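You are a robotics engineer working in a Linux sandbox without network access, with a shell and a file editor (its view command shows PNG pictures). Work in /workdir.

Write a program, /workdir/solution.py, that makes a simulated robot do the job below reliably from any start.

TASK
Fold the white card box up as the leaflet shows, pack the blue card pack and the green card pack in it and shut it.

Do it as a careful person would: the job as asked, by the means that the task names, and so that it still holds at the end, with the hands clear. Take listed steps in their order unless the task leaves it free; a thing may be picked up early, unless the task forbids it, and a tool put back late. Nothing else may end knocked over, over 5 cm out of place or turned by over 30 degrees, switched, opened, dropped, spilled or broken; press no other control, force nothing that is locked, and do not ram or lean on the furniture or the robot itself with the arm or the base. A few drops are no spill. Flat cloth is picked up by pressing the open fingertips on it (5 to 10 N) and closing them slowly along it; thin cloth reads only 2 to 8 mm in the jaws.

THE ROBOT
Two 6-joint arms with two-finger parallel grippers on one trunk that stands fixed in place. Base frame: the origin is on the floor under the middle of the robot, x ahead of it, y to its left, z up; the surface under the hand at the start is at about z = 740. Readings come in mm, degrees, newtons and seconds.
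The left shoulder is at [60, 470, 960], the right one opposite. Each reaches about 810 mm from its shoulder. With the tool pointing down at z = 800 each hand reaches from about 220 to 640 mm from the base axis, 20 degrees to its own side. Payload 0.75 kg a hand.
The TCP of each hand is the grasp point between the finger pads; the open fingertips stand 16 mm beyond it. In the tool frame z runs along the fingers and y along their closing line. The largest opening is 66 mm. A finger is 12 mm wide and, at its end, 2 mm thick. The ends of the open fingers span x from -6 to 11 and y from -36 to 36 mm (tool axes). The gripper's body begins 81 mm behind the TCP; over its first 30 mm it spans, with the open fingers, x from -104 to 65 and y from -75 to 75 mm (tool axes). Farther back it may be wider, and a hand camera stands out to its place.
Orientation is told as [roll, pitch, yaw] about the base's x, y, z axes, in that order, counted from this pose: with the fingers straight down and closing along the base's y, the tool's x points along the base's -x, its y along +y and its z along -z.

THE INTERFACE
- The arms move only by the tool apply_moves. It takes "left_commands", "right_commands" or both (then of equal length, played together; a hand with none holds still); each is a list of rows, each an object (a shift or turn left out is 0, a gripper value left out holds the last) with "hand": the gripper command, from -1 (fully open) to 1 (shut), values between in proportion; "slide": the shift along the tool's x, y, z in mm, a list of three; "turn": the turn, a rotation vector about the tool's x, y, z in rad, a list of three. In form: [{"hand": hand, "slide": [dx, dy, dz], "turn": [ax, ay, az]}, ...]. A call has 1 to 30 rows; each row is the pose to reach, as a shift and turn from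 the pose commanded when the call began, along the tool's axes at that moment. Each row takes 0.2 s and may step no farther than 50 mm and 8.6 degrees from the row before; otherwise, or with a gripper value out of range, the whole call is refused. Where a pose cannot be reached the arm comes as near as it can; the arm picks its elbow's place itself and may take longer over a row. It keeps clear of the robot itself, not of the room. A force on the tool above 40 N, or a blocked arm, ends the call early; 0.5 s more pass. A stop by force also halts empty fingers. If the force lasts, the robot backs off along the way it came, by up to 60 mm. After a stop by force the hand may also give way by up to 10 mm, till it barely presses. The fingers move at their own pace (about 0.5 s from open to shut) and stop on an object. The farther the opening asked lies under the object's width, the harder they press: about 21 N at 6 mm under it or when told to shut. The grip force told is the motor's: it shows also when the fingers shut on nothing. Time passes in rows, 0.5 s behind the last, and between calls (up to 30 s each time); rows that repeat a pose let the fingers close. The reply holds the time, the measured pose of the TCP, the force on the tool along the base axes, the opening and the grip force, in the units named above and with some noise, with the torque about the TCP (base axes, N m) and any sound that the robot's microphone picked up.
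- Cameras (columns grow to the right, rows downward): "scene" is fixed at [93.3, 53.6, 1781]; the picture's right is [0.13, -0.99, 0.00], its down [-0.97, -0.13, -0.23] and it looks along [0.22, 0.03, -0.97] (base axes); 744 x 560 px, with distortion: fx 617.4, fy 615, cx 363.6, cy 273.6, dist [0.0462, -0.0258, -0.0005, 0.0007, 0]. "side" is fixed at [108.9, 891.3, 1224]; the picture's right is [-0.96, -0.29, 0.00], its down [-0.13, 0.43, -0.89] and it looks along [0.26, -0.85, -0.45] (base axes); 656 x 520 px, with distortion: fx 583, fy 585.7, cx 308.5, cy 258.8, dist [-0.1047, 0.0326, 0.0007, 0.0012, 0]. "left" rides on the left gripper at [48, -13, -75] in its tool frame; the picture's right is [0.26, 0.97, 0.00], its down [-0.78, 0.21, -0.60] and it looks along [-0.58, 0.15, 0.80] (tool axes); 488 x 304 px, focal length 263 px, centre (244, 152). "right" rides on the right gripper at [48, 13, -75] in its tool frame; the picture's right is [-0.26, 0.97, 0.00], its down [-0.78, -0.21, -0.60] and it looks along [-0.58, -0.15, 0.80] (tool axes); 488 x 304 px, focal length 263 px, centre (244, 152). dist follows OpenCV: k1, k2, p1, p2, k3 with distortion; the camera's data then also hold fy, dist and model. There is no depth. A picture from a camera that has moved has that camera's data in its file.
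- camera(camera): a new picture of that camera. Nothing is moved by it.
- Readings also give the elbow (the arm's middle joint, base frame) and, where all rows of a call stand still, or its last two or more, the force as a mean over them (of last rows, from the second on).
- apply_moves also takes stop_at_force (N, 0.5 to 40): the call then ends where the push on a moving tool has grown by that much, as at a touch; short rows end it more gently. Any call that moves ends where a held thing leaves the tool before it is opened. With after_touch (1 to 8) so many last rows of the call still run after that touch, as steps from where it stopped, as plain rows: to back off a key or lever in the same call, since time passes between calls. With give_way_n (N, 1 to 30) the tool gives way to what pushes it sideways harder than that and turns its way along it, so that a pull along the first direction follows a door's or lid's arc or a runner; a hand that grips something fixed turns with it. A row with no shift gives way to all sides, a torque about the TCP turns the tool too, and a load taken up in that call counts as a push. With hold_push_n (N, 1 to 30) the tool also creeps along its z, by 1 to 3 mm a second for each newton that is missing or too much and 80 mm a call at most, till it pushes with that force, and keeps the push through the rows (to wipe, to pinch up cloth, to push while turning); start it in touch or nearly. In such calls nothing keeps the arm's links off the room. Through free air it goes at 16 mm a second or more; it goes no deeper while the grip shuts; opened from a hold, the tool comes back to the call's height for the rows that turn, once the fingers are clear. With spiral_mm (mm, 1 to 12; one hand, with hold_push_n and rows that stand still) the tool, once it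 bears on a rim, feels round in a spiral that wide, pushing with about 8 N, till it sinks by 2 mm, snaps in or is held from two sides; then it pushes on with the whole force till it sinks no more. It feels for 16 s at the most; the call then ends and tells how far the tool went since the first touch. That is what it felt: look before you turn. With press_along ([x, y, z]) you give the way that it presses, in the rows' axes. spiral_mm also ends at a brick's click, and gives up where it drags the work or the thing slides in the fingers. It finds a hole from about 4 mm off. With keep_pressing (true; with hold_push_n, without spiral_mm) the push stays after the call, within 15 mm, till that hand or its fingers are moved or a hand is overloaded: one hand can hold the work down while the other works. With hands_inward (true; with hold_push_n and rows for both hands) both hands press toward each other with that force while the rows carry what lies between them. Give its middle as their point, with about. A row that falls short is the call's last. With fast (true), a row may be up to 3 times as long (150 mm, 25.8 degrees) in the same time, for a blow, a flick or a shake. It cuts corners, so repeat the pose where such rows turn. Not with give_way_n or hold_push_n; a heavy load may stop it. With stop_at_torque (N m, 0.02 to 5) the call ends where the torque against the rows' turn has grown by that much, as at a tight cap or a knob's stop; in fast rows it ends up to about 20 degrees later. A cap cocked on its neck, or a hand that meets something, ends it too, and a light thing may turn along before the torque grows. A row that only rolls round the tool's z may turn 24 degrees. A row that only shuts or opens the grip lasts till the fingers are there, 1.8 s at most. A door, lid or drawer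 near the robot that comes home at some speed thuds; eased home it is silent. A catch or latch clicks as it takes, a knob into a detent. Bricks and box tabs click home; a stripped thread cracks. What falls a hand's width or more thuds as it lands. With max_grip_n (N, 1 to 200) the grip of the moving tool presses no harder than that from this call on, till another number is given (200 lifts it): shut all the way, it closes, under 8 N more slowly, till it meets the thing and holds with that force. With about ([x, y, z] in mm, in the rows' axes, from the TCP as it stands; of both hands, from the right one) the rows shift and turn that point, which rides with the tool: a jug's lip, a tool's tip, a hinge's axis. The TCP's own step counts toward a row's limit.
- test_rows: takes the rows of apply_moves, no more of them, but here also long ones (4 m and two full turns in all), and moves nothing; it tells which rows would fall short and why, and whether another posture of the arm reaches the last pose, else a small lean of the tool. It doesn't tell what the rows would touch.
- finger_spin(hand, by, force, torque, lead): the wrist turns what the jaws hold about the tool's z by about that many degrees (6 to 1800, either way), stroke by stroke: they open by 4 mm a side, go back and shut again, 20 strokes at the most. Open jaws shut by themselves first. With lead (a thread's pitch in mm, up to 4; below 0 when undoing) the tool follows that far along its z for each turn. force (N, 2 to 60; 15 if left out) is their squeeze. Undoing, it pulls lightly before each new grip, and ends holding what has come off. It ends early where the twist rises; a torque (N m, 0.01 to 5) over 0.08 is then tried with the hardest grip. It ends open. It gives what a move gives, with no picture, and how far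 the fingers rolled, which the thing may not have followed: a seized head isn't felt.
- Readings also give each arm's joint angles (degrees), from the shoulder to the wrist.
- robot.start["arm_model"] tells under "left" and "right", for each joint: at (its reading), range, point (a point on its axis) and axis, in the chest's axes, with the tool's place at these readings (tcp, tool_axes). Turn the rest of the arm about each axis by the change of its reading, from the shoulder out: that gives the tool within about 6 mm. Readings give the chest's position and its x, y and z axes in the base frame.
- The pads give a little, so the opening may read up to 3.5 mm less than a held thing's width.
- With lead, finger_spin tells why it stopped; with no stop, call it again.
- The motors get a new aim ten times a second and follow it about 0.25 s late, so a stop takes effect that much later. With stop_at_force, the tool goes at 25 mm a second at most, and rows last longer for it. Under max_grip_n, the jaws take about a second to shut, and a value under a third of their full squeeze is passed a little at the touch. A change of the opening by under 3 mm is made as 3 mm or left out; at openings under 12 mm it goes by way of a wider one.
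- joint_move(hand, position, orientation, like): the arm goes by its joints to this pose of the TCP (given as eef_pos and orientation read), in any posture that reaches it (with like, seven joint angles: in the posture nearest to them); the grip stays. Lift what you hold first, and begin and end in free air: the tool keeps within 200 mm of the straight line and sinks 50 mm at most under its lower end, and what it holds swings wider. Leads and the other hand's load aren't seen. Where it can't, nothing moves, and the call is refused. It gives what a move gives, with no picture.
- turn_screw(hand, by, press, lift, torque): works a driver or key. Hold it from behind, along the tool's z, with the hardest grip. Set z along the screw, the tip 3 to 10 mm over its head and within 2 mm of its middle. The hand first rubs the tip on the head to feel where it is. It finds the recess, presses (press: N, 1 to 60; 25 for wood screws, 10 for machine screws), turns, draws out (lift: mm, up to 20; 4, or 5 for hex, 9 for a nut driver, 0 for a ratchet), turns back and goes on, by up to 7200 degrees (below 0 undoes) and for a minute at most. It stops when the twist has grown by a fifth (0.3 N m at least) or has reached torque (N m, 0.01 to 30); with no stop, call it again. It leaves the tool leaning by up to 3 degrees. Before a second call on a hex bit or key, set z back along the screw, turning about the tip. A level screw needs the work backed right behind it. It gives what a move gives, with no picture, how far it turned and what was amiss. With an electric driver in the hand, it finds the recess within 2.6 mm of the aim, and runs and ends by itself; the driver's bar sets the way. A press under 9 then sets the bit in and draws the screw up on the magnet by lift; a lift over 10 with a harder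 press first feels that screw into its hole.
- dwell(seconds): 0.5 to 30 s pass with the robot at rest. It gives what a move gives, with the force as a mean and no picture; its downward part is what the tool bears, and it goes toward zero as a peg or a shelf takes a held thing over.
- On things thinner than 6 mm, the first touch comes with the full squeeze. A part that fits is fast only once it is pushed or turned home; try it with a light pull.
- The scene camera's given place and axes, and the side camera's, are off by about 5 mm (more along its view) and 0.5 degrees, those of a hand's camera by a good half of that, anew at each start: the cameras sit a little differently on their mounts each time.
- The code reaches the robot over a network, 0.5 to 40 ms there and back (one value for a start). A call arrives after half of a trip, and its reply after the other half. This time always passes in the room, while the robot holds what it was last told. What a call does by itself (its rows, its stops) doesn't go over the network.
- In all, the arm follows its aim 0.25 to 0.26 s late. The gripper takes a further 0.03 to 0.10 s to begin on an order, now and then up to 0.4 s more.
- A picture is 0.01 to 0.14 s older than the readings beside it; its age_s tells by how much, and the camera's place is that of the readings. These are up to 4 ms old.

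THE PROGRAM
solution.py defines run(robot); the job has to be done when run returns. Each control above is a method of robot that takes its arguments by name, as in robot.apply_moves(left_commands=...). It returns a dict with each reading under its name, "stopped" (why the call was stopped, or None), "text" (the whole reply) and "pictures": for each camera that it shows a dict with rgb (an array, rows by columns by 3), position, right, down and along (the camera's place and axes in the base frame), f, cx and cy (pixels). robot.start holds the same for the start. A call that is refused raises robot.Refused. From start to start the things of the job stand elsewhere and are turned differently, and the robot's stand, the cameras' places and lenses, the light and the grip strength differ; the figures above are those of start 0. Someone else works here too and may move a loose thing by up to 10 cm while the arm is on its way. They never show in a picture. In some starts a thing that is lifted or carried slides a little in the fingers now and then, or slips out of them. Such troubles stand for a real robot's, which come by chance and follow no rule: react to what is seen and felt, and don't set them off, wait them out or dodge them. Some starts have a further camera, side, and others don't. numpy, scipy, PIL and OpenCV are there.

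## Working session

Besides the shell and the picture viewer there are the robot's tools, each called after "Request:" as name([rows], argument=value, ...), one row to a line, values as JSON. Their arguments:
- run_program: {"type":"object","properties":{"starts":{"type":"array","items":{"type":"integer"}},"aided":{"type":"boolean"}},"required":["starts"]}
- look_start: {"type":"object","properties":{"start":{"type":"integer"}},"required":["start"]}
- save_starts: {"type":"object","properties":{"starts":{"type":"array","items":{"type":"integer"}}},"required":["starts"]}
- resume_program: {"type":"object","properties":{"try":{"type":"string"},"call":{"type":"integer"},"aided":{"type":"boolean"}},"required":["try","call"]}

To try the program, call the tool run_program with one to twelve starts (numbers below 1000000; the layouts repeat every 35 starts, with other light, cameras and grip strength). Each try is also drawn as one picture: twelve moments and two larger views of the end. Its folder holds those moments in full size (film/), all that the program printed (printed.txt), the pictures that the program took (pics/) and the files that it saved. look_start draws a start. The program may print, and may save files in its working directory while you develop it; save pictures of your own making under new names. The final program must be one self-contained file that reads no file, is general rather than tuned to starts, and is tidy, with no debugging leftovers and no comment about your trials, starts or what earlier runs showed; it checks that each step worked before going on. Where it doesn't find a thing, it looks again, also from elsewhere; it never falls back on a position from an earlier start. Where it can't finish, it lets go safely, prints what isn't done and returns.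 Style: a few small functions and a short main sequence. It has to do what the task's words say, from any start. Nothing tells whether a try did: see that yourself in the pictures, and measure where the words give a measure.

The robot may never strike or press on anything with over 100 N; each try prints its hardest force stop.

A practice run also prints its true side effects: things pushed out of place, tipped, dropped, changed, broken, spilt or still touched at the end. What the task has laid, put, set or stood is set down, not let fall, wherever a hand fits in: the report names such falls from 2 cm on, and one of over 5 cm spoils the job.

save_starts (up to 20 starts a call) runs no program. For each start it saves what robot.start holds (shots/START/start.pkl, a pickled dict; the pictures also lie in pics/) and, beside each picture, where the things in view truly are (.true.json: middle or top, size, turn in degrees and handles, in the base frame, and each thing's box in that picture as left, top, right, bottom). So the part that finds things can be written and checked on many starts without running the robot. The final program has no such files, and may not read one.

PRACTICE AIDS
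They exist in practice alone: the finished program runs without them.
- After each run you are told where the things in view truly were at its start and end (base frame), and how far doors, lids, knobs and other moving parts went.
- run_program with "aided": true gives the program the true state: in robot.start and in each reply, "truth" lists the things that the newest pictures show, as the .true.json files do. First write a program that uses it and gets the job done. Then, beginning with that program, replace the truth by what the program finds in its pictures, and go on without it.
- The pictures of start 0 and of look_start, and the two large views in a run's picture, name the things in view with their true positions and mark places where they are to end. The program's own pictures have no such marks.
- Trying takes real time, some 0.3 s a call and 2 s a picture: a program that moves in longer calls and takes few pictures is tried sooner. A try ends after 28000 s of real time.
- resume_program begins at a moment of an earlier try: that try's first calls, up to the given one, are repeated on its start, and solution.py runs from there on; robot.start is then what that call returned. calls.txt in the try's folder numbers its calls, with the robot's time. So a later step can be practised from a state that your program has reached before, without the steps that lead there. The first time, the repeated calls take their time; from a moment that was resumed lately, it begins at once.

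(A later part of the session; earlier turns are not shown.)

```bash
cd /workdir && cat src/d_fold.py
```

```text
# ---------------------------------------------------------------- folding

HOME = (358, -10, 0)


def aim(arm, frame, x, y, tilt):
    """A fingertip pose on the card, tilted toward the arm's side by at least this much and enough to reach."""
    while np.linalg.norm(apply(frame @ tool(x, y, 0, facing(arm), tilt), WRIST) - arm.points[1]) > REACH and tilt < 42:
        tilt += 2
    return lowered(frame @ tool(x, y, 0, facing(arm), tilt), CARD)


def press_down(rig, goals, force, opening=OPEN):
    """Set the fingertips on the card and bear down on it."""
    travel(rig, {arm: shifted(goal, z=12) for arm, goal in goals.items()}, widths={arm: opening for arm in goals})
    rig.move({arm: [goal, goal] for arm, goal in goals.items()}, 30,
             pushes={arm: [(0, 0, -2), (0, 0, -force)] for arm in goals})


def hold(rig, box, arm, x, y, tilt=30, opening=OPEN):
    press_down(rig, {arm: aim(arm, box.frame, x, y, tilt)}, 18, opening)


def slide_box(rig, box, place):
    """Slide the box to a place on the table, with both hands bearing on it."""
    ends = {rig.left: 105, rig.right: -150}
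    for _ in range(3):
        if (np.abs(box.place - place) < (6, 15, 3)).all():
            return
        spots = {arm: min((-25, 0, 25), key=lambda x: abs(apply(box.frame, (x, y, 0))[0] - 360)) for arm, y in ends.items()}
        press_down(rig, {arm: aim(arm, box.frame, spots[arm], y, 5) for arm, y in ends.items()}, 14)
        carries = [on_table(*stop) @ np.linalg.inv(box.frame) for stop in np.linspace(box.place, place, 6)]
        ways = {arm: (carries[-1] @ arm.goal - arm.goal)[:2, 3] for arm in rig.arms}
        rig.move({arm: [carry @ arm.goal for carry in carries] for arm in rig.arms}, 50, rest=2,
                 pushes={arm: (*(6.5 * way / (np.linalg.norm(way) + 2)), -14) for arm, way in ways.items()})
        observe(rig, box)


class Crease:
    """A crease that lies on the table, with the hand that works on the panel beyond it."""

    def __init__(self, box, arm, x, y, outward, width, heading, tilt):
        self.arm, self.width = arm, width
        self.frame = box.frame @ pose((x, y, CARD / 2), rotation("z", outward))
        self.posture = pose(rotation=rotation("y", 7)) @ tool(0, 0, 0, heading - outward, tilt)

    def hand(self, radius, angle):
        """The pose that puts the lowest corner of the outer fingertip on this place round the crease."""
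        goal = self.frame @ pose(rotation("y", -angle) @ (radius, 0, 0)) @ self.posture
        return shifted(goal @ pose((0, -np.sign(self.posture[0, 1]) * OPEN / 2, 0)), z=4.9 * abs(goal[2, 0]))

    def force(self, angle, inward, onward):
        """A push toward the crease and onward round it."""
        return self.frame[:3, :3] @ rotation("y", -angle) @ (-inward, 0, onward)


def pry_up(rig, crease, holder, thrust=14, top=52):
    """Raise a flat panel: thrust a fingertip against its edge, and carry the edge up by friction."""
    arm, weight = crease.arm, holder.push
    beside, against = [lowered(crease.hand(crease.width + gap, 0), -2) for gap in (7, 0)]
    travel(rig, {arm: shifted(beside, z=14)}, widths={arm: OPEN})
    rig.settle(arm, within=3)
    rig.move({arm: [beside, against]}, 25, pushes={arm: [(0, 0, -4), crease.force(0, 6, -4)]})
    show(rig, 'beside', arm, holder, frame=crease.frame)
    for angles in ([0], [7, 14, 21], np.linspace(30, top, 3)):
        forces = np.array([crease.force(a, thrust * (1 - a / 250), np.interp(a, (0, 7, 21, 60), (-3, 1.5, 4, 3))) for a in angles])
        rig.move({arm: [shifted(crease.hand(crease.width, a), z=-1.5) for a in angles]}, 15, rest=2,
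                 pushes={arm: forces, holder: weight - forces * (0.8, 0.8, 0)})
        show(rig, 'pry %d' % angles[-1], arm, frame=crease.frame)
        if np.linalg.norm((arm.pose - arm.goal)[:3, 3]) > 13:
            raise Failed("the fingertip slipped off an edge")
    rig.robot.dwell(seconds=4)
    rig.move({arm: [arm.goal, shifted(arm.goal, z=25)]}, 60, pushes={arm: (0, 0, 0), holder: weight})
    show(rig, 'pried')


def fold_over(rig, crease, holder, top):
    """Push a raised panel over to this angle, and keep it there while the crease sets."""
    arm, weight, radius = crease.arm, holder.push, crease.width - 14
    travel(rig, {arm: crease.hand(crease.width + 4, 7)}, widths={arm: OPEN})
    for angles in ([35, 55, 75], np.linspace(95, top, 4)):
        forces = np.array([crease.force(a, 0, a / 27) for a in angles])
        rig.move({arm: [crease.hand(radius - 8 * (a < 90), a) for a in angles]}, 30, rest=2,
                 pushes={arm: forces, holder: weight - forces * (0.8, 0.8, 0)})
    rig.robot.dwell(seconds=10)
    show(rig, 'held', arm, frame=crease.frame)
    rig.move({arm: [crease.hand(radius, a) for a in np.linspace(top, 70, 4)]}, 50, pushes={arm: (0, 0, 0), holder: weight})
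    lift_off(rig, arm)


def raise_side(rig, box, side):
    left, right = rig.arms

    def crease(y):
        return Crease(box, right, 86.4 * side, y, 90 - 90 * side, 58, 90, 28)

    slide_box(rig, box, (318, -10, 0) if side > 0 else (352, -10, 25))
    hold(rig, box, left, -30 * side, -30, opening=40)
    pry_up(rig, crease(-60), left)
    lift_off(rig, left)
    hold(rig, box, left, -30 * side, 55, opening=40)
    fold_over(rig, crease(-45), left, 141)


def fold_ear(rig, box, side, end, top=155):
    """Sweep an ear round with a fingertip low down, where it does not bend the side wall."""
    arm = rig.left if end > 0 else rig.right
    flip = np.array([side, end, 1])

    def hand(angle, opening):
        spot = flip * ((86.4, 70.6, 13) + rotation("z", angle) @ (2 + 4 * np.sin(np.radians(angle)), 46, 0))
        lean = rotation("y", -side * np.interp(angle, (85, 145), (0, 24)))
        return box.frame @ pose(spot, lean) @ tool(0, 0, 0, facing(arm), 26, finger=side * end * opening / 2)

    def sweep(*angles, effort=1 / 28):
        openings = np.interp(angles, (0, 30, 85, 110), (50, 30, 30, 0))
        pushes = [box.frame[:3, :3] @ (flip * (rotation("z", angle) @ (-effort * angle, 0, 0))) for angle in angles]
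        rig.move({arm: list(map(hand, angles, openings))}, 45, widths={arm: openings}, pushes={arm: pushes})

    travel(rig, {arm: hand(-35, 50)}, widths={arm: 50})
    sweep(0, 30, 60, 85)
    sweep(110, 135, top)
    show(rig, 'ear', arm, frame=box.frame)
    sweep(130, 110, effort=1 / 70)
    rig.robot.dwell(seconds=7)
    rig.move({arm: hand(70, 0)}, pushes={arm: (0, 0, 0)})
    lift_off(rig, arm)


def fold_ears(rig, box, end):
    if end > 0:
        hold(rig, box, rig.right, 0, -55, 38)
    else:
        hold(rig, box, rig.left, 0, 50, 38, 0)
    for side in (1, -1):
        fold_ear(rig, box, side, end)


def take_side(rig, box, arm):
    """Pinch the far side wall. Gives the hand's pose in the box's frame."""
    grip = tool(87, -facing(arm) / 9, 32, facing(arm), 25)
    travel(rig, {arm: box.frame @ grip}, widths={arm: 60})
    rig.move({}, widths={arm: 0}, rest=3)
    show(rig, 'side taken', arm, frame=box.frame)
    return grip


def get_under(rig, box, arm, x, edge):
    """Lift the box by its far side and set it down with this edge on the arm's fingers. The other hand holds on."""
    holder = rig.left if arm is rig.right else rig.right
    grip = take_side(rig, box, holder)
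    before, under = [box.frame @ tool(x, edge + np.sign(edge) * gap, 9, facing(arm), 52) for gap in (20, -14)]
    travel(rig, {arm: before}, widths={arm: 24})
    rig.move({holder: box.frame @ pose((-110, 0, 0), rotation("y", -14)) @ shifted(grip, x=110)}, 40, rest=2)
    show(rig, 'lifted', holder, frame=box.frame, cams=['side'])
    rig.move({arm: under}, 50)
    rig.move({holder: [box.frame @ grip] * 2}, 40, pushes={holder: [(0, 0, 0), (0, 0, -16)]}, rest=2)
    show(rig, 'under', arm, holder, frame=box.frame)


def raise_front(rig, box):
    """Push the front wall upright by its far end, and on, so that the crease along its top gives before the next one."""
    left, right = rig.arms

    def hand(front, rim):
        spot = rotation("x", -front) @ ((0, -58, 0) + rotation("x", -rim) @ (0, -42, -4))
        return box.frame @ tool(*spot + (55, -74.1, CARD / 2), 90, 58)

    get_under(rig, box, right, 55, -196)
    for way, push in (([(15, 0), (35, 0)], 1), ([(55, 5), (75, 10)], 3), ([(88, 15)], 5), ([(90, 35)], 5), ([(90, 55)], 4)):
        rig.move({right: [hand(*stop) for stop in way]}, 40, pushes={right: (0, push, 0), left: (0, -push, -16)}, rest=2)
        show(rig, 'front', right, frame=box.frame)
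    rig.robot.dwell(seconds=6)
    rig.move({right: [hand(90, 0), hand(50, 0)]}, pushes={right: (0, 0, 0), left: (0, 0, 0)})
    rig.move({}, widths={left: 60}, rest=2)


def hold_sides_up(rig, box):
    """Lay the left fingers across the back ears and draw them together: the sides stand upright and the box is held."""
    left = rig.left
    over, resting, drawn, eased = [box.frame @ tool(0, 27, z, -90, 62) for z in (70, 54, 41, 43)]
    travel(rig, {left: over}, widths={left: OPEN})
    rig.settle(left)
    rig.move({left: resting}, 20, pushes={left: (0, 0, -7)}, rest=2)
    rig.move({left: drawn}, 4, widths={left: 29}, rest=2)
    show(rig, 'drawn', left, frame=box.frame)
    rig.move({left: eased}, widths={left: left.width + 5}, rest=2)
    rig.move({}, pushes={left: (0, 0, -14)}, rest=2)
    show(rig, 'pressed', left, frame=box.frame)


def on_inner_wall(box, front, bend, radius, lean, opening):
    """The pose with the leading fingertip on the inner wall, for these angles of the front wall and the roll."""
    spot = rotation("x", -bend / 2) @ (0, -6.8, 0) + rotation("x", -bend) @ (0, -radius, 0)
    spot = rotation("x", -front) @ (spot - (0, 58, 0)) + (50, -74.1, CARD / 2)
    return box.frame @ pose(spot, rotation("x", lean)) @ tool(0, 0, 0, 0, finger=opening / 2)


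def roll_front(rig, box):
    right = rig.right
    hold_sides_up(rig, box)
    travel(rig, {right: on_inner_wall(box, 30, 20, 42, 35, 62)}, 140, {right: 62})
    for way in ([(50, 30, 42, 32, 62), (70, 40, 42, 26, 62)], [(84, 55, 42, 18, 62), (85, 75, 42, 14, 62), (85, 90, 42, 10, 62)],
                [(86, 110, 42, 8, 60), (87, 130, 42, 5, 52), (88, 150, 42, 3, 40)], [(90, 168, 42, 2, 22)]):
        rig.move({right: [on_inner_wall(box, *stop) for stop in way]}, 30, widths={right: [stop[-1] for stop in way]}, rest=2)
        show(rig, 'roll', right, frame=box.frame)
    rig.move({right: box.frame @ tool(50, -70.7, 22, 0)}, 10, widths={right: 0}, rest=3)
    show(rig, 'pinch', right, frame=box.frame)
    press_tabs(rig, box)


def press_tabs(rig, box):
    left, right = rig.arms
    rig.move({}, pushes={right: (0, 0, -5)}, rest=5)
    rig.move({left: [left.goal, shifted(left.goal, z=55)]}, pushes={left: (0, 0, 0)})
    over, on = [box.frame @ tool(-56, -80, z, -74, 56, 45) for z in (82, 65)]
    travel(rig, {left: over}, 100, {left: 0})
    rig.move({right: shifted(right.goal, z=-6)}, 5, pushes={right: (0, 0, -14)}, rest=3)
    show(rig, 'slid', right, frame=box.frame)
    for force in (10, 20, 28):
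        rig.move({left: on}, 25, pushes={left: (0, 0, -force)}, rest=8)
        show(rig, 'press', left, right, frame=box.frame)
    rig.robot.dwell(seconds=4)
    rig.move({}, pushes={right: (0, 0, 0)})
    rig.move({}, widths={right: 40}, rest=3)
    lift_off(rig, left)
    park(rig, left)
```

```bash
cd /workdir && cat src/e_lid.py src/f_pack.py dev/hooks.py dev/x7.py dev/build.sh dev/log.sh
```

```text
# ---------------------------------------------------------------- the lid

def carry_tray(rig, box, place):
    """Take the tray by a side wall and slide it to a place."""
    if (np.abs(box.place - place) > (6, 15, 3)).any():
        grip = take_side(rig, box, rig.right)
        rig.move({rig.right: [on_table(*stop) @ grip for stop in np.linspace(box.place, place, 4)]}, 70, rest=2)
        rig.settle(rig.right, within=3)
        rig.move({}, widths={rig.right: 40}, rest=2)
        observe(rig, box)


def on_lid(box, arm, tilt, back, lid, radius, flap=None):
    """Fingertips on the outside of the lid, or else of its flap, for these angles of the creases."""
    spot = np.array([0, radius, -5])
    if flap is not None:
        spot = (0, 138, 0) + rotation("x", flap) @ (0, radius, -3)
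    spot = rotation("x", back) @ ((0, 58, 0) + rotation("x", lid) @ spot)
    return box.frame @ tool(*(spot + (20, 74.1, CARD / 2)), facing(arm), tilt)


def raise_back(rig, box, edge):
    """Push the back wall upright by the lid, which ends at edge. The right hand holds the tray."""
    left = rig.left
    get_under(rig, box, left, 20, edge)
    for way in ((12, 30), (50, 70), (87,)):
        rig.move({left: [on_lid(box, left, 58, back, 10, edge - 156) for back in way]}, 70, rest=2)
        show(rig, 'over', left, frame=box.frame)


def fold_back(rig, box):
    """Fold the back wall up, then lay the lid open on the table, where its wings can be folded."""
    left, right = rig.arms
    raise_back(rig, box, 319)
    rig.move({left: [box.frame @ tool(x, y, z, -90, 55) for x, y, z in ((20, 220, 170), (20, 340, 110), (0, 340, 260), (-30, 170, 260))]}, 200)
    show(rig, 'let go', left, frame=box.frame)
    way = [box.frame @ tool(*rotation("x", back) @ (-30, 120, 6) + (0, 74, 0), -90, 15) for back in (60, 45, 25, 0)]
    rig.move({left: way}, 80)
    rig.move({}, pushes={left: (0, 0, -8)})
    rig.robot.dwell(seconds=12)
    show(rig, 'laid', left, frame=box.frame)
    rig.move({}, widths={right: 50}, pushes={right: (0, 0, 0)}, rest=2)


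def fold_wing(rig, box, side):
    left, right = rig.arms
    carry_tray(rig, box, (338, -190, 0) if side > 0 else (360, -190, -7))
    crease = Crease(box, left, 82 * side, 230, 90 - 90 * side, 49, -90, 30)
    hold(rig, box, right, -35 * side, 200, 26, 30)
    pry_up(rig, crease, right)
    lift_off(rig, right)
    hold(rig, box, right, -35 * side, 158, 16, 30)
    fold_over(rig, crease, right, 147)
    lift_off(rig, right)


def fold_flap(rig, box):
    left, right = rig.arms
    get_under(rig, box, left, 20, 319)
    rig.move({}, widths={right: 50}, pushes={right: (0, 0, 0)}, rest=2)
    hold(rig, box, right, 0, 205, 24, 40)
    show(rig, 'held', left, frame=box.frame)
    for way in ((30, 45), (60, 85), (115,)):
        rig.move({left: [on_lid(box, left, 58, 0, 0, 35, flap) for flap in way]}, 30, pushes={left: (0, -5, 0)})
        show(rig, 'flap', left, frame=box.frame)
    rig.robot.dwell(seconds=8)
    rig.move({left: on_lid(box, left, 55, 0, 0, 45, 35)}, pushes={left: (0, 0, 0)})


def shut_lid(rig, box):
    left, right = rig.arms
    raise_back(rig, box, 271)
    rig.robot.dwell(seconds=5)
    rig.move({}, widths={right: 40}, pushes={right: (0, 0, 0)}, rest=2)
    rig.move({right: right.goal @ pose((0, 0, -55))})
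    over, on = [box.frame @ tool(20, -69, z, 90, 50) for z in (80, 65)]
    travel(rig, {right: over}, widths={right: 50})
    rig.settle(right)
    rig.move({right: on}, 25, pushes={right: (0, 0, -18)})
    show(rig, 'rim held', right, frame=box.frame)
    rig.move({left: [on_lid(box, left, 50, 90, lid, 112) for lid in (25, 47)]}, 50)
    rig.robot.dwell(seconds=4)
    show(rig, 'lid over', left, frame=box.frame)
    checkpoint(rig, 'lid over', place=box.place)
    tuck_flap(rig, box)


def tuck_flap(rig, box):
    left, right = rig.arms
    rig.move({right: [right.goal, shifted(right.goal, y=-45, z=20), on_lid(box, right, 50, 90, 45, 50, 15)]}, 60, pushes={right: (0, 0, 0)})
    show(rig, 'right up', right, frame=box.frame)
    rig.move({left: on_lid(box, left, 50, 90, 56, 110)}, 40)
    rig.move({right: [on_lid(box, right, 50, 90, 54, 28, flap) for flap in (40, 70)]}, 30, rest=2)
    show(rig, 'on flap', right, frame=box.frame)
    rig.move({left: [on_lid(box, left, 50, 90, 48, 100)] + [box.frame @ tool(20, y, z, -90, 55) for y, z in ((90, 70), (90, 48), (78, 48))]}, 80, rest=2)
    show(rig, 'backstop', left, frame=box.frame, cams=['side'])
    for lid, flap, push in ((56, 88, 2), (58, 106, 4), (68, 106, 4), (77, 102, 3)):
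        rig.move({right: on_lid(box, right, 55, 90, lid, 28, flap)}, 20, pushes={right: (0, push, 0), left: (0, -push, 0)}, rest=2)
        show(rig, 'tuck', right, left, frame=box.frame)
    rig.move({right: [shifted(right.goal, y=-15, z=5), shifted(right.goal, y=-15, z=50)]}, 50, pushes={right: (0, 0, 0), left: (0, 0, 0)})
    show(rig, 'released', right, frame=box.frame, cams=['side'])
    rig.move({right: [on_lid(box, right, 40, 90, lid, 115) for lid in (62, 80, 91)]}, 30, rest=2)
    show(rig, 'down', right, frame=box.frame)
    rig.move({}, pushes={right: (0, 0, -8)}, rest=4)
    show(rig, 'press', right, frame=box.frame)
    rig.robot.dwell(seconds=8)


# ---------------------------------------------------------------- the packs

def pick_pack(rig, arm, colour):
    x, y, yaw = find_pack(rig, colour)
    middle = facing(arm) / 3
    grip = tool(x, y, TABLE_Z + 4, middle + (yaw - middle + 90) % 180 - 90)
    travel(rig, {arm: shifted(grip, z=24)}, widths={arm: OPEN})
    rig.settle(arm, within=1.5)
    rig.move({arm: grip}, 40, rest=2)
    show(rig, 'at pack', arm)
    rig.move({}, widths={arm: 0}, rest=4, max_grip_n=12)
    show(rig, 'gripped', arm); note(rig.robot.last[arm.name + '_gripper_force'])


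def put_pack(rig, arm, spot):
    travel(rig, {arm: shifted(spot, z=14)}, 78)
    rig.settle(arm)
    show(rig, 'over spot', arm)
    rig.move({arm: spot}, 25, pushes={arm: (0, 0, -4)}, rest=2)
    show(rig, 'set', arm)
    rig.move({}, widths={arm: 61}, pushes={arm: (0, 0, 0)}, rest=2, max_grip_n=200)
    lift_off(rig, arm)
    show(rig, 'put', cams=['scene']); note([(k, v['centre'], v['yaw'], v['tilt']) for k, v in TRUTH.items() if 'pack' in k])


# ================================================================ development hooks
import pickle, glob, os, json
np.set_printoptions(suppress=True, precision=1, linewidth=220)
SH = {'white card box': 'box', 'wall top': 'rim', 'front wall': 'F', 'inner wall': 'in', 'right front ear': 'eFF', 'left front ear': 'eNF', 'right back ear': 'eFB', 'left back ear': 'eNB',
      'lid': 'lid', 'right side': 'SF', 'left side': 'SN', 'back wall': 'B', 'right lid wing': 'wF', 'left lid wing': 'wN', 'lid flap': 'flap'}
ORDER = 'SF SN eFF eNF eFB eNB F rim in B lid wF wN flap'.split()
TRUTH = {}
def note(*a):
    with open('log.txt', 'a') as f: print(*a, file=f)
def boxpts(x0, x1, y0, y1, z0, z1, d=8):
    g = np.stack(np.meshgrid(*[np.linspace(a, b, int((b - a) / d) + 2) for a, b in ((x0, x1), (y0, y1), (z0, z1))]), -1).reshape(-1, 3)
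    return g[((g == [x0, y0, z0]) | (g == [x1, y1, z1])).any(1)]
BODY = np.concatenate([boxpts(-33, 35, -75, 75, -108, -76), boxpts(-108, -58, -22, 22, -143, -95), boxpts(-58, 22, -16, 16, -135, -108), boxpts(-30, 30, -38, 38, -200, -130)]) - TIP
def hand_points(arm, width):
    s = 13 if arm.name == 'right' else -13
    P = [BODY, boxpts(42, 66, s - 11, s + 13, -95, -69) - TIP]
    for z in np.arange(0, 93, 4.0):
        x0, x1 = np.interp(z, [0, 66, 75, 92], [-4.8, -28, -20, -20]), np.interp(z, [0, 26, 55, 64, 75, 92], [4.9, 10.3, 19, 28, 20, 20])
        y0, y1 = 0.09 * min(z, 70), np.interp(z, [0, 26, 50, 70], [1.5, 12.2, 21, 25])
        for sg in (1, -1): P.append([(x, sg * (width / 2 + y), -z) for x in np.linspace(x0, x1, 5) for y in (y0, (y0 + y1) / 2, y1)])
    return np.concatenate(P)
def clearance(rig, poses=None, widths=None):
    from scipy.spatial import cKDTree
    P = [apply(poses[i] if poses else a.pose, hand_points(a, widths[i] if widths else a.width)) for i, a in enumerate(rig.arms)]
    out = {'hands': cKDTree(P[0]).query(P[1])[0].min()}
    for p, n in zip(P, 'LR'):
        out[n + 'plate'] = np.hypot(np.maximum(p[:, 0] - 176, 0), np.maximum(np.abs(p[:, 2] - 808) - 26, 0)).min()
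        out[n + 'leaf'] = np.maximum((495 - p[:, 0]) * 0.81 + (p[:, 2] - 740) * 0.59, -115 - p[:, 1]).min()
        out[n + 'table'] = p[:len(BODY) + 60, 2].min() - 740
    return out
class Spy:
    def __init__(s, robot): s.r = robot; s.start = robot.start; s.Refused = robot.Refused; s.t = robot.start.get('t', 0); s.n = 0; s.seen = {}; s.take(robot.start)
    def take(s, r):
        if 't' in r: s.t = r['t']; s.seen = {}; s.last = {k: v for k, v in r.items() if k not in ('pictures', 'truth')}
        for t in r.get('truth', []):
            k = SH.get(t['name'].replace('white card box ', ''), t['name']); TRUTH[k] = s.seen[k] = t
    def __getattr__(s, name):
        def call(**kw):
            r = getattr(s.r, name)(**kw); s.n += 1; s.take(r)
            if name != 'camera':
                extra = [l for l in r['text'].split('\n') if not l.startswith(('t:', 'left_', 'right_', 'chest', 'stops so')) and 'joints allow' not in l]
                if extra: note('   !! call', s.n, str(extra)[:330])
            return r
        return call
def angles(rig):
    s = rig.robot.seen; o = ''
    if 'box' in s: o = 'box%s %.0f t%.0f ' % (np.array(s['box']['centre']).astype(int), s['box']['yaw'], s['box'].get('tilt', 0))
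    return o + ' '.join('%s=%.0f' % (k, s[k]['now']) for k in ORDER if k in s and abs(s[k]['now']) > 0.9)
def show(rig, tag, *arms, cams=(), frame=None):
    for c in cams:
        if c in rig.mounts: rig.look(c)
    F = np.linalg.inv(frame) if frame is not None else pose((0, 0, -740))
    o = '%d %s' % (rig.robot.n, tag)
    for a in arms:
        o += ' %s%s e%s F%s w%.0f' % (a.name[0].upper(), (F @ a.pose)[:3, 3], F[:3, :3] @ (a.pose - a.goal)[:3, 3], a.force.round().astype(int), a.width)
    note(o, '|', angles(rig))
_send = Rig.send
def send(rig, *a):
    ok = _send(rig, *a)
    c = {k: int(v) for k, v in clearance(rig).items() if v < 8}
    if c: note('   near', rig.robot.n, c)
    with open('trace.pkl', 'ab') as f:
        pickle.dump(dict(n=rig.robot.n, t=rig.robot.t, truth=dict(rig.robot.seen), moved=[x.name for x in a[0]], **{x.name: {k: getattr(x, k) for k in 'joints zero goal_joints drag trim push force width goal pose command'.split()} for x in rig.arms}), f)
    return ok
Rig.send = send
_look = Rig.look
def look(rig, name):
    v = _look(rig, name); v.n = rig.robot.n
    with open('views.pkl', 'ab') as f:
        pickle.dump(dict(n=v.n, name=name, frame=v.frame, carrier=v.carrier, truth=dict(rig.robot.seen), arms=[(a.joints + a.zero, a.width) for a in rig.arms]), f)
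    return v
Rig.look = look
def checkpoint(rig, tag, **extra):
    r = rig.robot.dwell(seconds=0.5)
    d = dict(arms=[dict(a.__dict__) for a in rig.arms], mounts=rig.mounts, fixed=rig.fixed_cameras, extra=extra, n=rig.robot.n, truth=TRUTH, more={k: v for k, v in rig.__dict__.items() if k not in ('robot', 'arms', 'left', 'right')})
    pickle.dump(d, open('cp_%.1f_%.1f_%.1f.pkl' % (r['t'], r['left_eef_pos'][0], r['right_eef_pos'][0]), 'wb'))
    note('CHECKPOINT', tag, 'call', rig.robot.n, 't', r['t'])
def begin(robot):
    spy = Spy(robot); r = robot.start
    if r['t'] == 0: return Rig(spy), None
    key = lambda f: np.abs(np.array(os.path.basename(f)[3:-4].split('_'), float) - (r['t'], r['left_eef_pos'][0], r['right_eef_pos'][0])).sum()
    f = min(sorted(glob.glob('/workdir/runs/*/cp_*.pkl'), reverse=True), key=key); d = pickle.load(open(f, 'rb')); note('resumed', f, key(f))
    rig = Rig.__new__(Rig); rig.__dict__.update(d['more']); rig.robot = spy; spy.n = d['n']
    for k, v in d['truth'].items(): TRUTH.setdefault(k, v)
    rig.left, rig.right = rig.arms = Arm.__new__(Arm), Arm.__new__(Arm)
    for a, s in zip(rig.arms, d['arms']): a.opening = OPEN; a.__dict__.update(s); a.read(r)
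    return rig, d['extra']
def true_place(rig):
    b = TRUTH['box']; ys = [b['yaw']]
    if 'B' in rig.robot.seen: ys.append(np.degrees(np.arctan2(TRUTH['B']['axis'][1], TRUTH['B']['axis'][0])))
    return np.array([b['centre'][0], b['centre'][1], np.mean(ys)]) + getattr(rig, 'offset', 0)
LONG = dict(SF='far side', SN='near side', eFF='far front ear', eNF='near front ear', eFB='far back ear', eNB='near back ear', F='front', rim='rim', B='back', lid='lid', wF='far wing', wN='near wing', flap='flap'); LONG['in'] = 'inner'
def true_observe(rig, box, *a, **k):
    park(rig); show(rig, 'observe', cams=['scene', 'side'])
    box.place = true_place(rig)
    box.angles.update({LONG[k]: t['now'] for k, t in TRUTH.items() if k in LONG})
def true_pack(rig, colour):
    rig.look('scene'); t = TRUTH[colour + ' card pack']; return (*t['centre'][:2], t['yaw']) + rig.offset
observe = true_observe; find_pack = true_pack
def pack_both(rig, box):
    carry_tray(rig, box, HOME)
    for arm, colour, x in ((rig.right, 'blue', 32), (rig.left, 'green', -32)):
        pick_pack(rig, arm, colour); put_pack(rig, arm, box.frame @ tool(x, 8, CARD + 4, facing(arm))); observe(rig, box)
def aside(rig, box):
    pick_pack(rig, rig.right, 'blue'); put_pack(rig, rig.right, tool(440, -345, TABLE_Z + 4, 0))
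STEPS = [('aside', aside), ('far', raise_side, 1), ('near', raise_side, -1), ('home', slide_box, HOME), ('back ears', fold_ears, 1), ('front ears', fold_ears, -1),
         ('front', raise_front), ('roll', roll_front), ('back', fold_back), ('far wing', fold_wing, 1), ('near wing', fold_wing, -1), ('flap', fold_flap), ('pack', pack_both), ('shut', shut_lid)]
def run(robot):
    rig, st = begin(robot); L, R = rig.arms
    if st is None:
        park(rig); views = [rig.look(n) for n in rig.fixed_cameras]
        place = calibrate(rig, fit_blank(views, find_blank(views)))
        rig.offset = place - true_place(rig); rig.offset[2] = 0; note('offset', rig.offset); st = dict(place=place, next=0)
        checkpoint(rig, 'calibrated', **st)
    box = Box(st['place']); box.place = true_place(rig)
    try:
        if 'next' not in st: tuck_flap(rig, box); observe(rig, box)
        for i in range(st.get('next', 99), len(STEPS)):
            STEPS[i][1](rig, box, *STEPS[i][2:]); observe(rig, box)
            checkpoint(rig, STEPS[i][0], place=box.place, next=i + 1)
        rig.robot.dwell(seconds=30); show(rig, 'end')
    except Failed as e:
        note('FAILED', e); show(rig, 'failed', *rig.arms, frame=box.frame, cams=['side', 'scene'])
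#!/bin/bash
# dev/build.sh experiment.py
cd /workdir; cat src/[a-y]_*.py dev/hooks.py $1 > solution.py; python3 -m py_compile solution.py
#!/bin/bash
# log of a run, naming each angle only where it changed
cd /workdir; python3 - "$@" <<'P'
import sys,glob,re
runs=sorted(glob.glob('runs/*')); last=runs[-1][5:8]
pat=sys.argv[1] if len(sys.argv)>1 else ''
keep=sys.argv[2] if len(sys.argv)>2 else '.'
for r in [r for r in runs if (r[5:8]==last and r.endswith('start'+pat if pat else '')) or (pat and r.endswith('/'+pat))]:
    print('=====',r); seen={}
    def f(m):
        k,v=m[1],int(m[2]); o=seen.get(k,0)
        if abs(v-o)<2: return ''
        seen[k]=v; return m[0]
    def g(m):
        v=[int(x) for x in re.findall(r'-?\d+',m[0])]; o=seen.get('box',[0]*5)
        if max(abs(a-b) for a,b in zip(v,o))<2: return ''
        seen['box']=v; return m[0]
    for l in open(r+'/log.txt'):
        if re.search(keep,l): print(re.sub(r' +',' ',re.sub(r'box\[[^\]]*\] \S+ t\d+',g,re.sub(r' (\w+)=(-?\d+)',f,l.rstrip()))))
P
```

```bash
cd /workdir && dev/log.sh 036_start0 | head -70; cat src/b_vision.py
```

```text
===== runs/036_start0
resumed /workdir/runs/034_start0/cp_412.1_369.7_379.0.pkl 0.20000000000004547
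168 side taken L[87.3 9. 32.4] e[ 0.3 -1. 0.4] F[-1 0 2] w2 | box[357 -8 741] 1 t0 SF=89 SN=70 eFF=81 eNF=89 eFB=82 eNB=89
171 lifted L[73.4 11.4 74.6] e[-0. 1.4 -4.1] F[ 4 -4 -2] w2 | box[353 -6 767] 1 t12 SF=91
173 under R[ 57.2 -184. 9.5] e[ 2.2 -2. 0.5] F[-2 -3 1] w24 L[91. 13.3 32.8] e[4. 3.3 0.8] F[-3 5 20] w2 | box[360 -1 741] 0 t0 SF=89 F=9 rim=6 in=5
174 front R[ 55.9 -159.3 53.8] e[ 0.9 -0.9 -1.6] F[ 3 -1 -4] w24 | F=28 rim=10 in=9
175 front R[ 50.5 -92. 99.7] e[-4.5 4.8 0.8] F[ 0 -2 -2] w24 | eFF=88 F=76 rim=7 in=7
176 front R[ 48.8 -62.3 105.2] e[-6.2 8.3 4.1] F[-3 -4 1] w24 | eFF=90 eNF=92 F=90 rim=9
177 front R[ 49.5 -48.4 99.3] e[-5.5 4.9 3.2] F[-4 -6 3] w24 | eNF=96 rim=20 in=13
178 front R[ 50.1 -37.2 90.3] e[-4.9 4.8 3.6] F[-4 -6 3] w24 | eNF=103 rim=40
184 observe | box[360 -4 742] 1 t0 F=51 rim=21 in=1
CHECKPOINT front call 185 t 456.0
189 drawn L[ 3.8 27.4 44. ] e[3.8 0.4 3. ] F[-4 5 14] w28 | SF=92 SN=89 eNF=89 eFB=85
191 pressed L[ 3.9 27.1 44.9] e[3.9 0.1 1.9] F[ 1 -1 12] w30 | SN=87 eFF=88
193 roll R[ 50.2 -108.9 89.2] e[ 0.2 -1.5 0.7] F[-3 -3 0] w62 | F=78 rim=23
194 roll R[ 51.8 -63.8 65.6] e[ 1.8 -0.3 3. ] F[-4 -5 3] w62 | eFF=90 F=90 rim=63 in=12
195 roll R[ 50.5 -61.6 30.9] e[0.5 5.7 6.3] F[-2 -2 5] w40 | SN=90 rim=97 in=38
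 !! call 196 ['stopped in row 4 (right hand): the held thing left the tool; the commanded pose is now the measured one']
197 roll R[ 51.4 -64.1 25.8] e[1.4 5.5 7.2] F[-1 -1 4] w22 | in=61
198 pinch R[ 50.9 -65.6 27.1] e[0.9 5.1 5.1] F[-2 -1 2] w19 | rim=95 in=66
202 slid R[ 50.9 -65.7 25.6] e[0.9 5. 9.6] F[-4 -3 23] w19 | eFB=82 rim=93 in=69
203 press L[-55.8 -76.9 61.4] e[ 0.2 3.1 -3.6] F[-4 9 15] w0 R[ 51.2 -65.9 25.4] e[1.2 4.8 9.4] F[-4 -4 24] w19 | 
204 press L[-55.7 -76.6 61.7] e[ 0.3 3.4 -3.3] F[-2 4 23] w0 R[ 51.3 -65.8 25.4] e[1.3 4.9 9.4] F[-3 -3 27] w19 | 
205 press L[-55.4 -76.7 61.8] e[ 0.6 3.3 -3.2] F[-2 5 30] w0 R[ 51.4 -65.9 25.4] e[1.4 4.8 9.4] F[-3 -3 24] w19 | in=71
213 observe | box[355 -60 742] 1 t0 eFF=82 F=52 rim=55 in=41
CHECKPOINT roll call 214 t 526.0
216 side taken R[85.5 -8.2 32.5] e[-1.5 1.8 0.5] F[-1 -1 2] w2 | box[353 -61 741] 1 t0 SF=89 SN=82 eFF=87
219 lifted R[ 72.5 -10.2 78.9] e[-0.9 -0.2 0.2] F[ 3 3 -2] w2 | box[351 -62 768] 1 t13
221 under L[ 22.1 303.3 9.9] e[ 2.1 -1.7 0.9] F[-1 2 1] w24 R[ 85.8 -10.6 32.4] e[-1.2 -0.6 0.4] F[-3 -3 19] w2 | box[353 -64 742] 2 t0 B=4 lid=4
222 over L[ 20.7 253.3 132.6] e[0.7 0.8 1.3] F[ 0 0 -3] w24 | B=27 lid=13 flap=3
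223 over L[ 21.5 129.7 215.6] e[1.5 2.5 0.1] F[-2 3 0] w24 | eFB=88 B=66
224 over L[ 21.2 64.6 221.9] e[1.2 2.3 0.2] F[-2 2 0] w24 | B=84 lid=11
225 let go L[-30.2 171. 260.1] e[-0.2 1. 0.1] F[-2 2 0] w24 | eFB=82 B=29 flap=1
228 laid L[-31. 195.5 4.8] e[-1. 1.5 -1.2] F[ 2 -1 6] w24 | 
232 observe | eFF=81 F=50
CHECKPOINT back call 233 t 581.3
235 side taken R[85.1 -8.8 33.4] e[-1.9 1.2 1.4] F[-1 0 1] w2 | box[351 -63 742] 2 t0 eFF=86 B=1
240 observe | box[ 335 -183 741] 0 t0 SF=82 eFF=82
245 beside L[18.4 1.4 6.2] e[2.1 1.4 3.1] F[ 8 -2 4] w66 R[-116.4 -30.7 2.8] e[ 0.6 -0.7 -0.7] F[ 1 0 20] w30 | box[ 335 -183 745] 0 t3 B=3
246 pry 0 L[17.9 2.6 6. ] e[1.6 2.6 1.1] F[18 -2 0] w66 | 
247 pry 21 L[14.3 4.9 19.5] e[ 1.3 4.9 -3. ] F[17 -2 -2] w66 | box[ 337 -182 745] 1 t3 wF=16
248 pry 52 L[ 0.9 4.6 42.5] e[ 3.5 4.6 -1.1] F[13 -1 4] w66 | wF=47
250 pried | wF=24
257 held L[-60.1 4.5 25. ] e[ 2. 4.5 -0.6] F[5 0 2] w66 | wF=150
263 observe | box[ 338 -182 741] 1 t0
CHECKPOINT far wing call 264 t 659.3
266 side taken R[85. -8.2 32.6] e[-2. 1.8 0.6] F[ 0 -1 7] w2 | SF=89 eFF=86 wF=89
272 observe | box[ 357 -187 741] -6 t0 SF=82 eFF=82
277 beside L[19.4 2.2 5.8] e[3.1 2.2 2.7] F[-11 9 14] w66 R[-115.8 32. 2.3] e[ 1.2 2. -1.2] F[-2 0 20] w30 | box[ 357 -186 747] -6 t4
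278 pry 0 L[14.5 2.2 5.8] e[-1.7 2.2 0.9] F[-16 3 0] w66 | 
279 pry 21 L[11.7 2. 23.1] e[-1.3 2. 0.6] F[-15 0 -1] w66 | wN=22
280 pry 52 L[-18.1 -7.9 44.1] e[-15.5 -7.9 0.5] F[-4 -1 -3] w66 | wN=71
FAILED the fingertip slipped off an edge
282 failed L[-63.9 237.9 45.4] e[15.5 7.9 0.5] F[-4 -1 -3] w66 R[ 33.5 198.2 3.8] e[-1.5 -1.8 -1. ] F[ 8 0 19] w30 | 


# ---------------------------------------------------------------- the box
# Box frame: origin under the middle of the floor, y toward the lid, x toward the far side, z up.

CARD = 2.7


def mirrored(half):
    return half + [(-x, y) for x, y in reversed(half)]


def box_panels():
    """name: (parent, a point on the crease, the crease's axis, outline as it lies flat)"""
    panels = {
        "floor": (None, (0, 0), (0, 0), mirrored([(86.4, -74.1), (86.4, 74.1)])),
        "front": ("floor", (0, -74.1), (-1, 0), mirrored([(87.7, -132.1), (87.7, -74.1)])),
        "rim": ("front", (0, -132.1), (-1, 0), mirrored([(83.4, -138.9), (83.4, -132.1)])),
        "inner": ("rim", (0, -138.9), (-1, 0), mirrored(
            [(29.5, -194.3), (33, -197.3), (62.5, -197.3), (66, -194.3), (81, -194.3), (83.4, -138.9)])),
        "back": ("floor", (0, 74.1), (1, 0), mirrored([(86.4, 74.1), (86.4, 132.1)])),
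        "lid": ("back", (0, 132.1), (1, 0), mirrored([(82, 132.1), (82, 270.1)])),
        "flap": ("lid", (0, 270.1), (1, 0), mirrored([(76.5, 270.1), (65, 319.3)])),
    }
    wall = np.array([(86.4, -70.6), (144.4, -70.6), (144.4, 70.6), (86.4, 70.6)])
    ear = np.array([(89.5, 70.6), (142.3, 70.6), (142.3, 110), (131.5, 130), (89.5, 130)])
    wing = np.array([(82, 139), (91, 140.5), (100, 146), (110, 156.5), (121.5, 173.5), (131, 192.5),
                     (131, 243), (82, 262.5)])
    for name, side in (("far", 1), ("near", -1)):
        panels[name + " side"] = ("floor", (86.4 * side, 0), (0, -side), (wall * (side, 1))[::side])
        panels[name + " wing"] = ("lid", (82 * side, 0), (0, -side), (wing * (side, 1))[::side])
        for word, end in (("back", 1), ("front", -1)):
            panels[f"{name} {word} ear"] = (name + " side", (0, 70.6 * end), (end, 0), (ear * (side, end))[::side * end])
    return panels


PANELS = box_panels()


def inside(outline, points):
    """Which of the 2-D points lie within the outline."""
    a = np.asarray(outline, float)
    b = np.roll(a, -1, axis=0)
    x, y = points[..., 0, None], points[..., 1, None]
    crossing = a[:, 0] + (y - a[:, 1]) * (b[:, 0] - a[:, 0]) / (b[:, 1] - a[:, 1] + 1e-9)
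    return (((a[:, 1] > y) != (b[:, 1] > y)) & (x < crossing)).sum(-1) % 2 == 1


def on_blank(points):
    return np.any([inside(panel[3], points) for panel in PANELS.values()], axis=0)


def cut_edges(outline):
    """Points along a panel's cut edges, and the outward direction at each."""
    points, outward = [], []
    for a, b in zip(np.array(outline), np.roll(outline, -1, axis=0)):
        length = np.linalg.norm(b - a)
        along = (b - a) / length
        for distance in np.arange(4, length - 3, 4):
            points.append(a + distance * along)
            outward.append((along[1], -along[0]))
    points, outward = np.pad(points, ((0, 0), (0, 1))), np.pad(outward, ((0, 0), (0, 1)))
    cut = ~on_blank(points + 0.5 * outward)
    return points[cut], outward[cut]


def flat_marks():
    """What shows of the flat blank: its rim, and the slits and slots as dark lines."""
    points, outward = map(np.concatenate, zip(*[cut_edges(panel[3]) for panel in PANELS.values()]))
    rim = ~on_blank(points + 5 * outward)
    lines = [(side * x, -67, 0, 0, 1, 0) for side in (1, -1) for x in range(32, 64, 3)]
    lines += [(side * x, end * y, 0, 1, 0, 0) for side in (1, -1) for x, end in ((88.6, -1), (88, 1))
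              for y in range(77, 128, 3)]
    marks = np.r_[np.c_[points, outward][rim], lines]
    return marks[:, :3] + (0, 0, CARD), marks[:, 3:], np.arange(len(marks)) >= rim.sum()


def finger_marks():
    """Points on the open fingertips' outline as a hand camera sees it, and the outline's direction there."""
    lines = [((-3.3, 33, 0), (3.4, 33, 0), 1, np.linspace(0.15, 0.85, 5)),
             ((4.9, 34.2, 0), (10.3, 45.2, -26), 1, np.linspace(0.15, 1, 12)),
             ((-4.8, 33, 0), (-13.7, 35.3, -26), -1, np.linspace(0.15, 1, 12))]
    points = np.array([a + share * np.subtract(b, a) for a, b, _, shares in lines for share in shares])
    along = np.array([np.subtract(b, a) * sign / 10 for a, b, sign, shares in lines for _ in shares])
    return np.r_[points, points * (1, -1, 1)], np.r_[along, along * (-1, 1, -1)]


# ---------------------------------------------------------------- pictures

class View:
    """A picture with the true place of its camera."""

    def __init__(self, picture, name, arm, mount):
        self.name, self.arm = name, arm
        self.rgb = cv2.GaussianBlur(np.asarray(picture["rgb"], np.float32), (0, 0), 0.8)
        self.focal = np.array([picture["f"], picture.get("fy", picture["f"])])
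        self.centre = np.array([picture["cx"], picture["cy"]]) - 0.5
        self.distortion = picture.get("dist", np.zeros(5))
        self.given = pose(picture["position"], np.transpose([picture[key] for key in ("right", "down", "along")]))
        if arm:
            self.joints, self.given = arm.joints, np.linalg.inv(arm.told) @ self.given
        self.place(mount, arm.zero if arm else None)

    def place(self, mount, zero):
        self.carrier = self.arm.forward(self.joints + zero)[0] if self.arm else np.eye(4)
        self.frame = self.carrier @ self.given @ pose(mount[:3], turned(mount[3:]))

    def project(self, points):
        local = (points - self.frame[:3, 3]) @ self.frame[:3, :3]
        x, y = np.moveaxis(np.clip(local[..., :2] / np.maximum(local[..., 2:], 1e-3), -3, 3), -1, 0)
        k1, k2, p1, p2, k3 = self.distortion
        r = np.minimum(x * x + y * y, 1.2)
        gain = 1 + r * (k1 + r * (k2 + r * k3))
        return self.centre + self.focal * np.stack([x * gain + 2 * p1 * x * y + p2 * (r + 2 * x * x),
                                                    y * gain + 2 * p2 * x * y + p1 * (r + 2 * y * y)], -1)

    def across(self, points, along):
        """Where points on an edge show, and the unit direction across that edge in the picture."""
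        pixels = self.project(points)
        normals = (self.project(points + along) - pixels)[:, ::-1] * (1, -1)
        return pixels, normals / (np.linalg.norm(normals, axis=1, keepdims=True) + 1e-9)

    def from_above(self, image, xs, ys, z):
        """The image laid on a level grid: rows go with xs, columns with ys."""
        grid = np.stack(np.meshgrid(xs, ys, [z], indexing="ij"), -1)[:, :, 0]
        return cv2.remap(image, self.project(grid).astype(np.float32), None, cv2.INTER_LINEAR)

    def robot_mask(self):
        red = self.rgb[..., 0]
        dark = np.uint8((red < 0.4 * np.percentile(red, 95)) & (red < 1.6 * self.rgb[..., 2] + 15))
        return cv2.dilate(cv2.morphologyEx(dark, cv2.MORPH_OPEN, np.ones((9, 9))), np.ones((7, 7)))

    def card_or_table(self):
        """+1 where the picture shows white card, -1 where it shows the wooden table, 0 elsewhere."""
        red, green, blue = np.moveaxis(self.rgb + 4, -1, 0)
        tint = np.log(red / blue)
        lit = red > 0.3 * np.percentile(red, 95)
        card = np.median(tint[blue >= np.percentile(blue, 95)])
        white = (np.abs(tint - card) < 0.3) & (blue > 0.45 * np.percentile(blue, 97))
        return np.float32(white) - np.float32(lit & (tint > card + 0.35) & (red > green))


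def sample(image, pixels, outside=np.nan):
    return map_coordinates(image, [pixels[..., 1], pixels[..., 0]], np.float32, order=1, cval=outside)


def find_blank(views):
    """The flat blank's rough place (x, y, yaw), by matching its shape on the table."""
    xs, ys, span = np.arange(-240, 1000, 4.0), np.arange(-640, 860, 4.0), np.arange(-360, 361, 4.0)
    seen = np.mean([view.from_above(view.card_or_table(), xs, ys, TABLE_Z + CARD) for view in views], axis=0)
    shape = np.float32(on_blank(np.stack(np.meshgrid(span, span, indexing="ij"), -1)))
    shape = 2 * shape - cv2.dilate(shape, np.ones((11, 11))) - 0.8 * cv2.erode(shape, np.ones((11, 11)))
    best = (0.0, None)
    for yaw in range(-180, 180, 2):
        template = cv2.warpAffine(shape, cv2.getRotationMatrix2D((90, 90), yaw, 1), shape.shape)
        _, score, _, (column, row) = cv2.minMaxLoc(cv2.matchTemplate(seen, template, cv2.TM_CCORR))
        if score > best[0]:
            best = (score, np.array([xs[row + 90], ys[column + 90], yaw], float))
    return best[1] if best[0] > 0.2 * np.abs(shape).sum() else None


def match_blank(view, place, reach):
    """Pair marks of the flat blank with the edges near them: (box points, pixels, normals)."""
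    points, outward, is_line = FLAT_MARKS
    frame = on_table(*place)
    world, outward = apply(frame, points), outward @ frame[:3, :3].T
    pixels, normals = view.across(world, np.cross(outward, (0, 0, 1)))
    shifts = np.arange(-reach, reach + 0.1, 0.25)
    wide = 1.5 + 2.5 * np.abs(np.sum((view.project(world + outward) - pixels) * normals, 1, keepdims=True))
    blue = view.rgb[..., 2] / np.percentile(view.rgb[..., 2], 95)

    def level(offset, image=blue):
        return sample(image, pixels[:, None] + normals[:, None] * (shifts + offset)[..., None])

    line = np.minimum(level(-wide), level(wide)) - (level(-wide / 3) + level(0 * wide) + level(wide / 3)) / 3
    score = np.where(is_line[:, None], line, level(-np.ones((1, 1))) - level(np.ones((1, 1))))
    score = np.nan_to_num(score) * (level(0 * wide, view.robot_mask()) == 0)
    found = score.max(1) > 0.12
    return points[found], (pixels + normals * shifts[score.argmax(1), None])[found], normals[found]


def match_fingers(view, reach):
    """Pair the open fingertips' outline with the edges near it: (tool points, pixels, normals)."""
    points, along = finger_marks()
    pixels, normals = view.across(apply(view.carrier, points), along @ view.carrier[:3, :3].T)
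    shifts = np.arange(-reach, reach, 0.1)
    spots = pixels[:, None] + normals[:, None] * shifts[:, None]
    red = np.sqrt(view.rgb[..., 0] + 10)
    score = np.nan_to_num(sample(red, spots + normals[:, None]) - sample(red, spots - normals[:, None]))
    score *= sample(red, spots - 3 * normals[:, None]) < 0.65 * red.max()
    found = score.max(1) > 1
    return points[found], (pixels + normals * shifts[score.argmax(1), None])[found], normals[found]


def misfit(view, frame, match):
    points, pixels, normals = match
    return np.sum((view.project(apply(frame, points)) - pixels) * normals, axis=1)


def fit_blank(views, place):
    """Refine the flat blank's place with the cameras taken as they are."""
    for reach in (10, 5, 3):
        matches = [match_blank(view, place, reach) for view in views]
        place = least_squares(
            lambda x: np.concatenate([misfit(v, on_table(*x), m) for v, m in zip(views, matches)] + [(x - place) / 50]),
            place, loss="cauchy", f_scale=reach / 4).x
    return place


def fit_rig(rig, views, place):
    """Fit joint zeros, camera mounts and the blank's place to views of the flat blank.

    Gives that place and the share of the marks that agree in the worst hand view.
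    """
    names = list(rig.mounts)
    spread = np.array([[0.03, 0.02, 0.02, 0.05, 0.05, 0.05]] * 2 + [
        [6, 6, 10, 0.01, 0.01, 0.01] if name in rig.fixed_cameras else [3, 3, 3, 0.005, 0.005, 0.005] for name in names])

    def install(x):
        values = x[3:].reshape(-1, 6) * spread
        rig.left.zero, rig.right.zero = values[:2]
        rig.mounts = dict(zip(names, values[2:]))
        for view in views:
            view.place(rig.mounts[view.name], view.arm and view.arm.zero)
        return place + x[:3]

    def errors(x):
        frame = on_table(*install(x))
        parts = [misfit(view, frame, match) for view, match in zip(views, blank)]
        parts += [misfit(view, view.carrier, match) for view, match in fingers]
        parts = np.concatenate(parts)
        return np.r_[np.sign(parts) * np.sqrt(np.log1p((parts * 6 / reach) ** 2)), x[:3] / 10, 2 * x[3:]]

    x = np.zeros(3 + spread.size)
    for reach in (45, 35, 25, 18, 12, 7, 4, 3):
        now = install(x)
        blank = [match_blank(view, now, reach if view.arm else min(reach, 10)) for view in views]
        fingers = [(view, match_fingers(view, min(reach, 22))) for view in views if view.arm]
        x = least_squares(errors, x, max_nfev=8).x
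    frame = on_table(*install(x))
    agree = [np.sum(np.abs(misfit(v, frame, m)) < 1.5) / (len(m[0]) + 10) for v, m in zip(views, blank) if v.arm]
    for arm in rig.arms:
        arm.goal_joints = arm.goal_joints + arm.zero
        arm.goal = arm.forward(arm.goal_joints)[0]
    return install(x), min(agree)


FLAT_MARKS = flat_marks()
```

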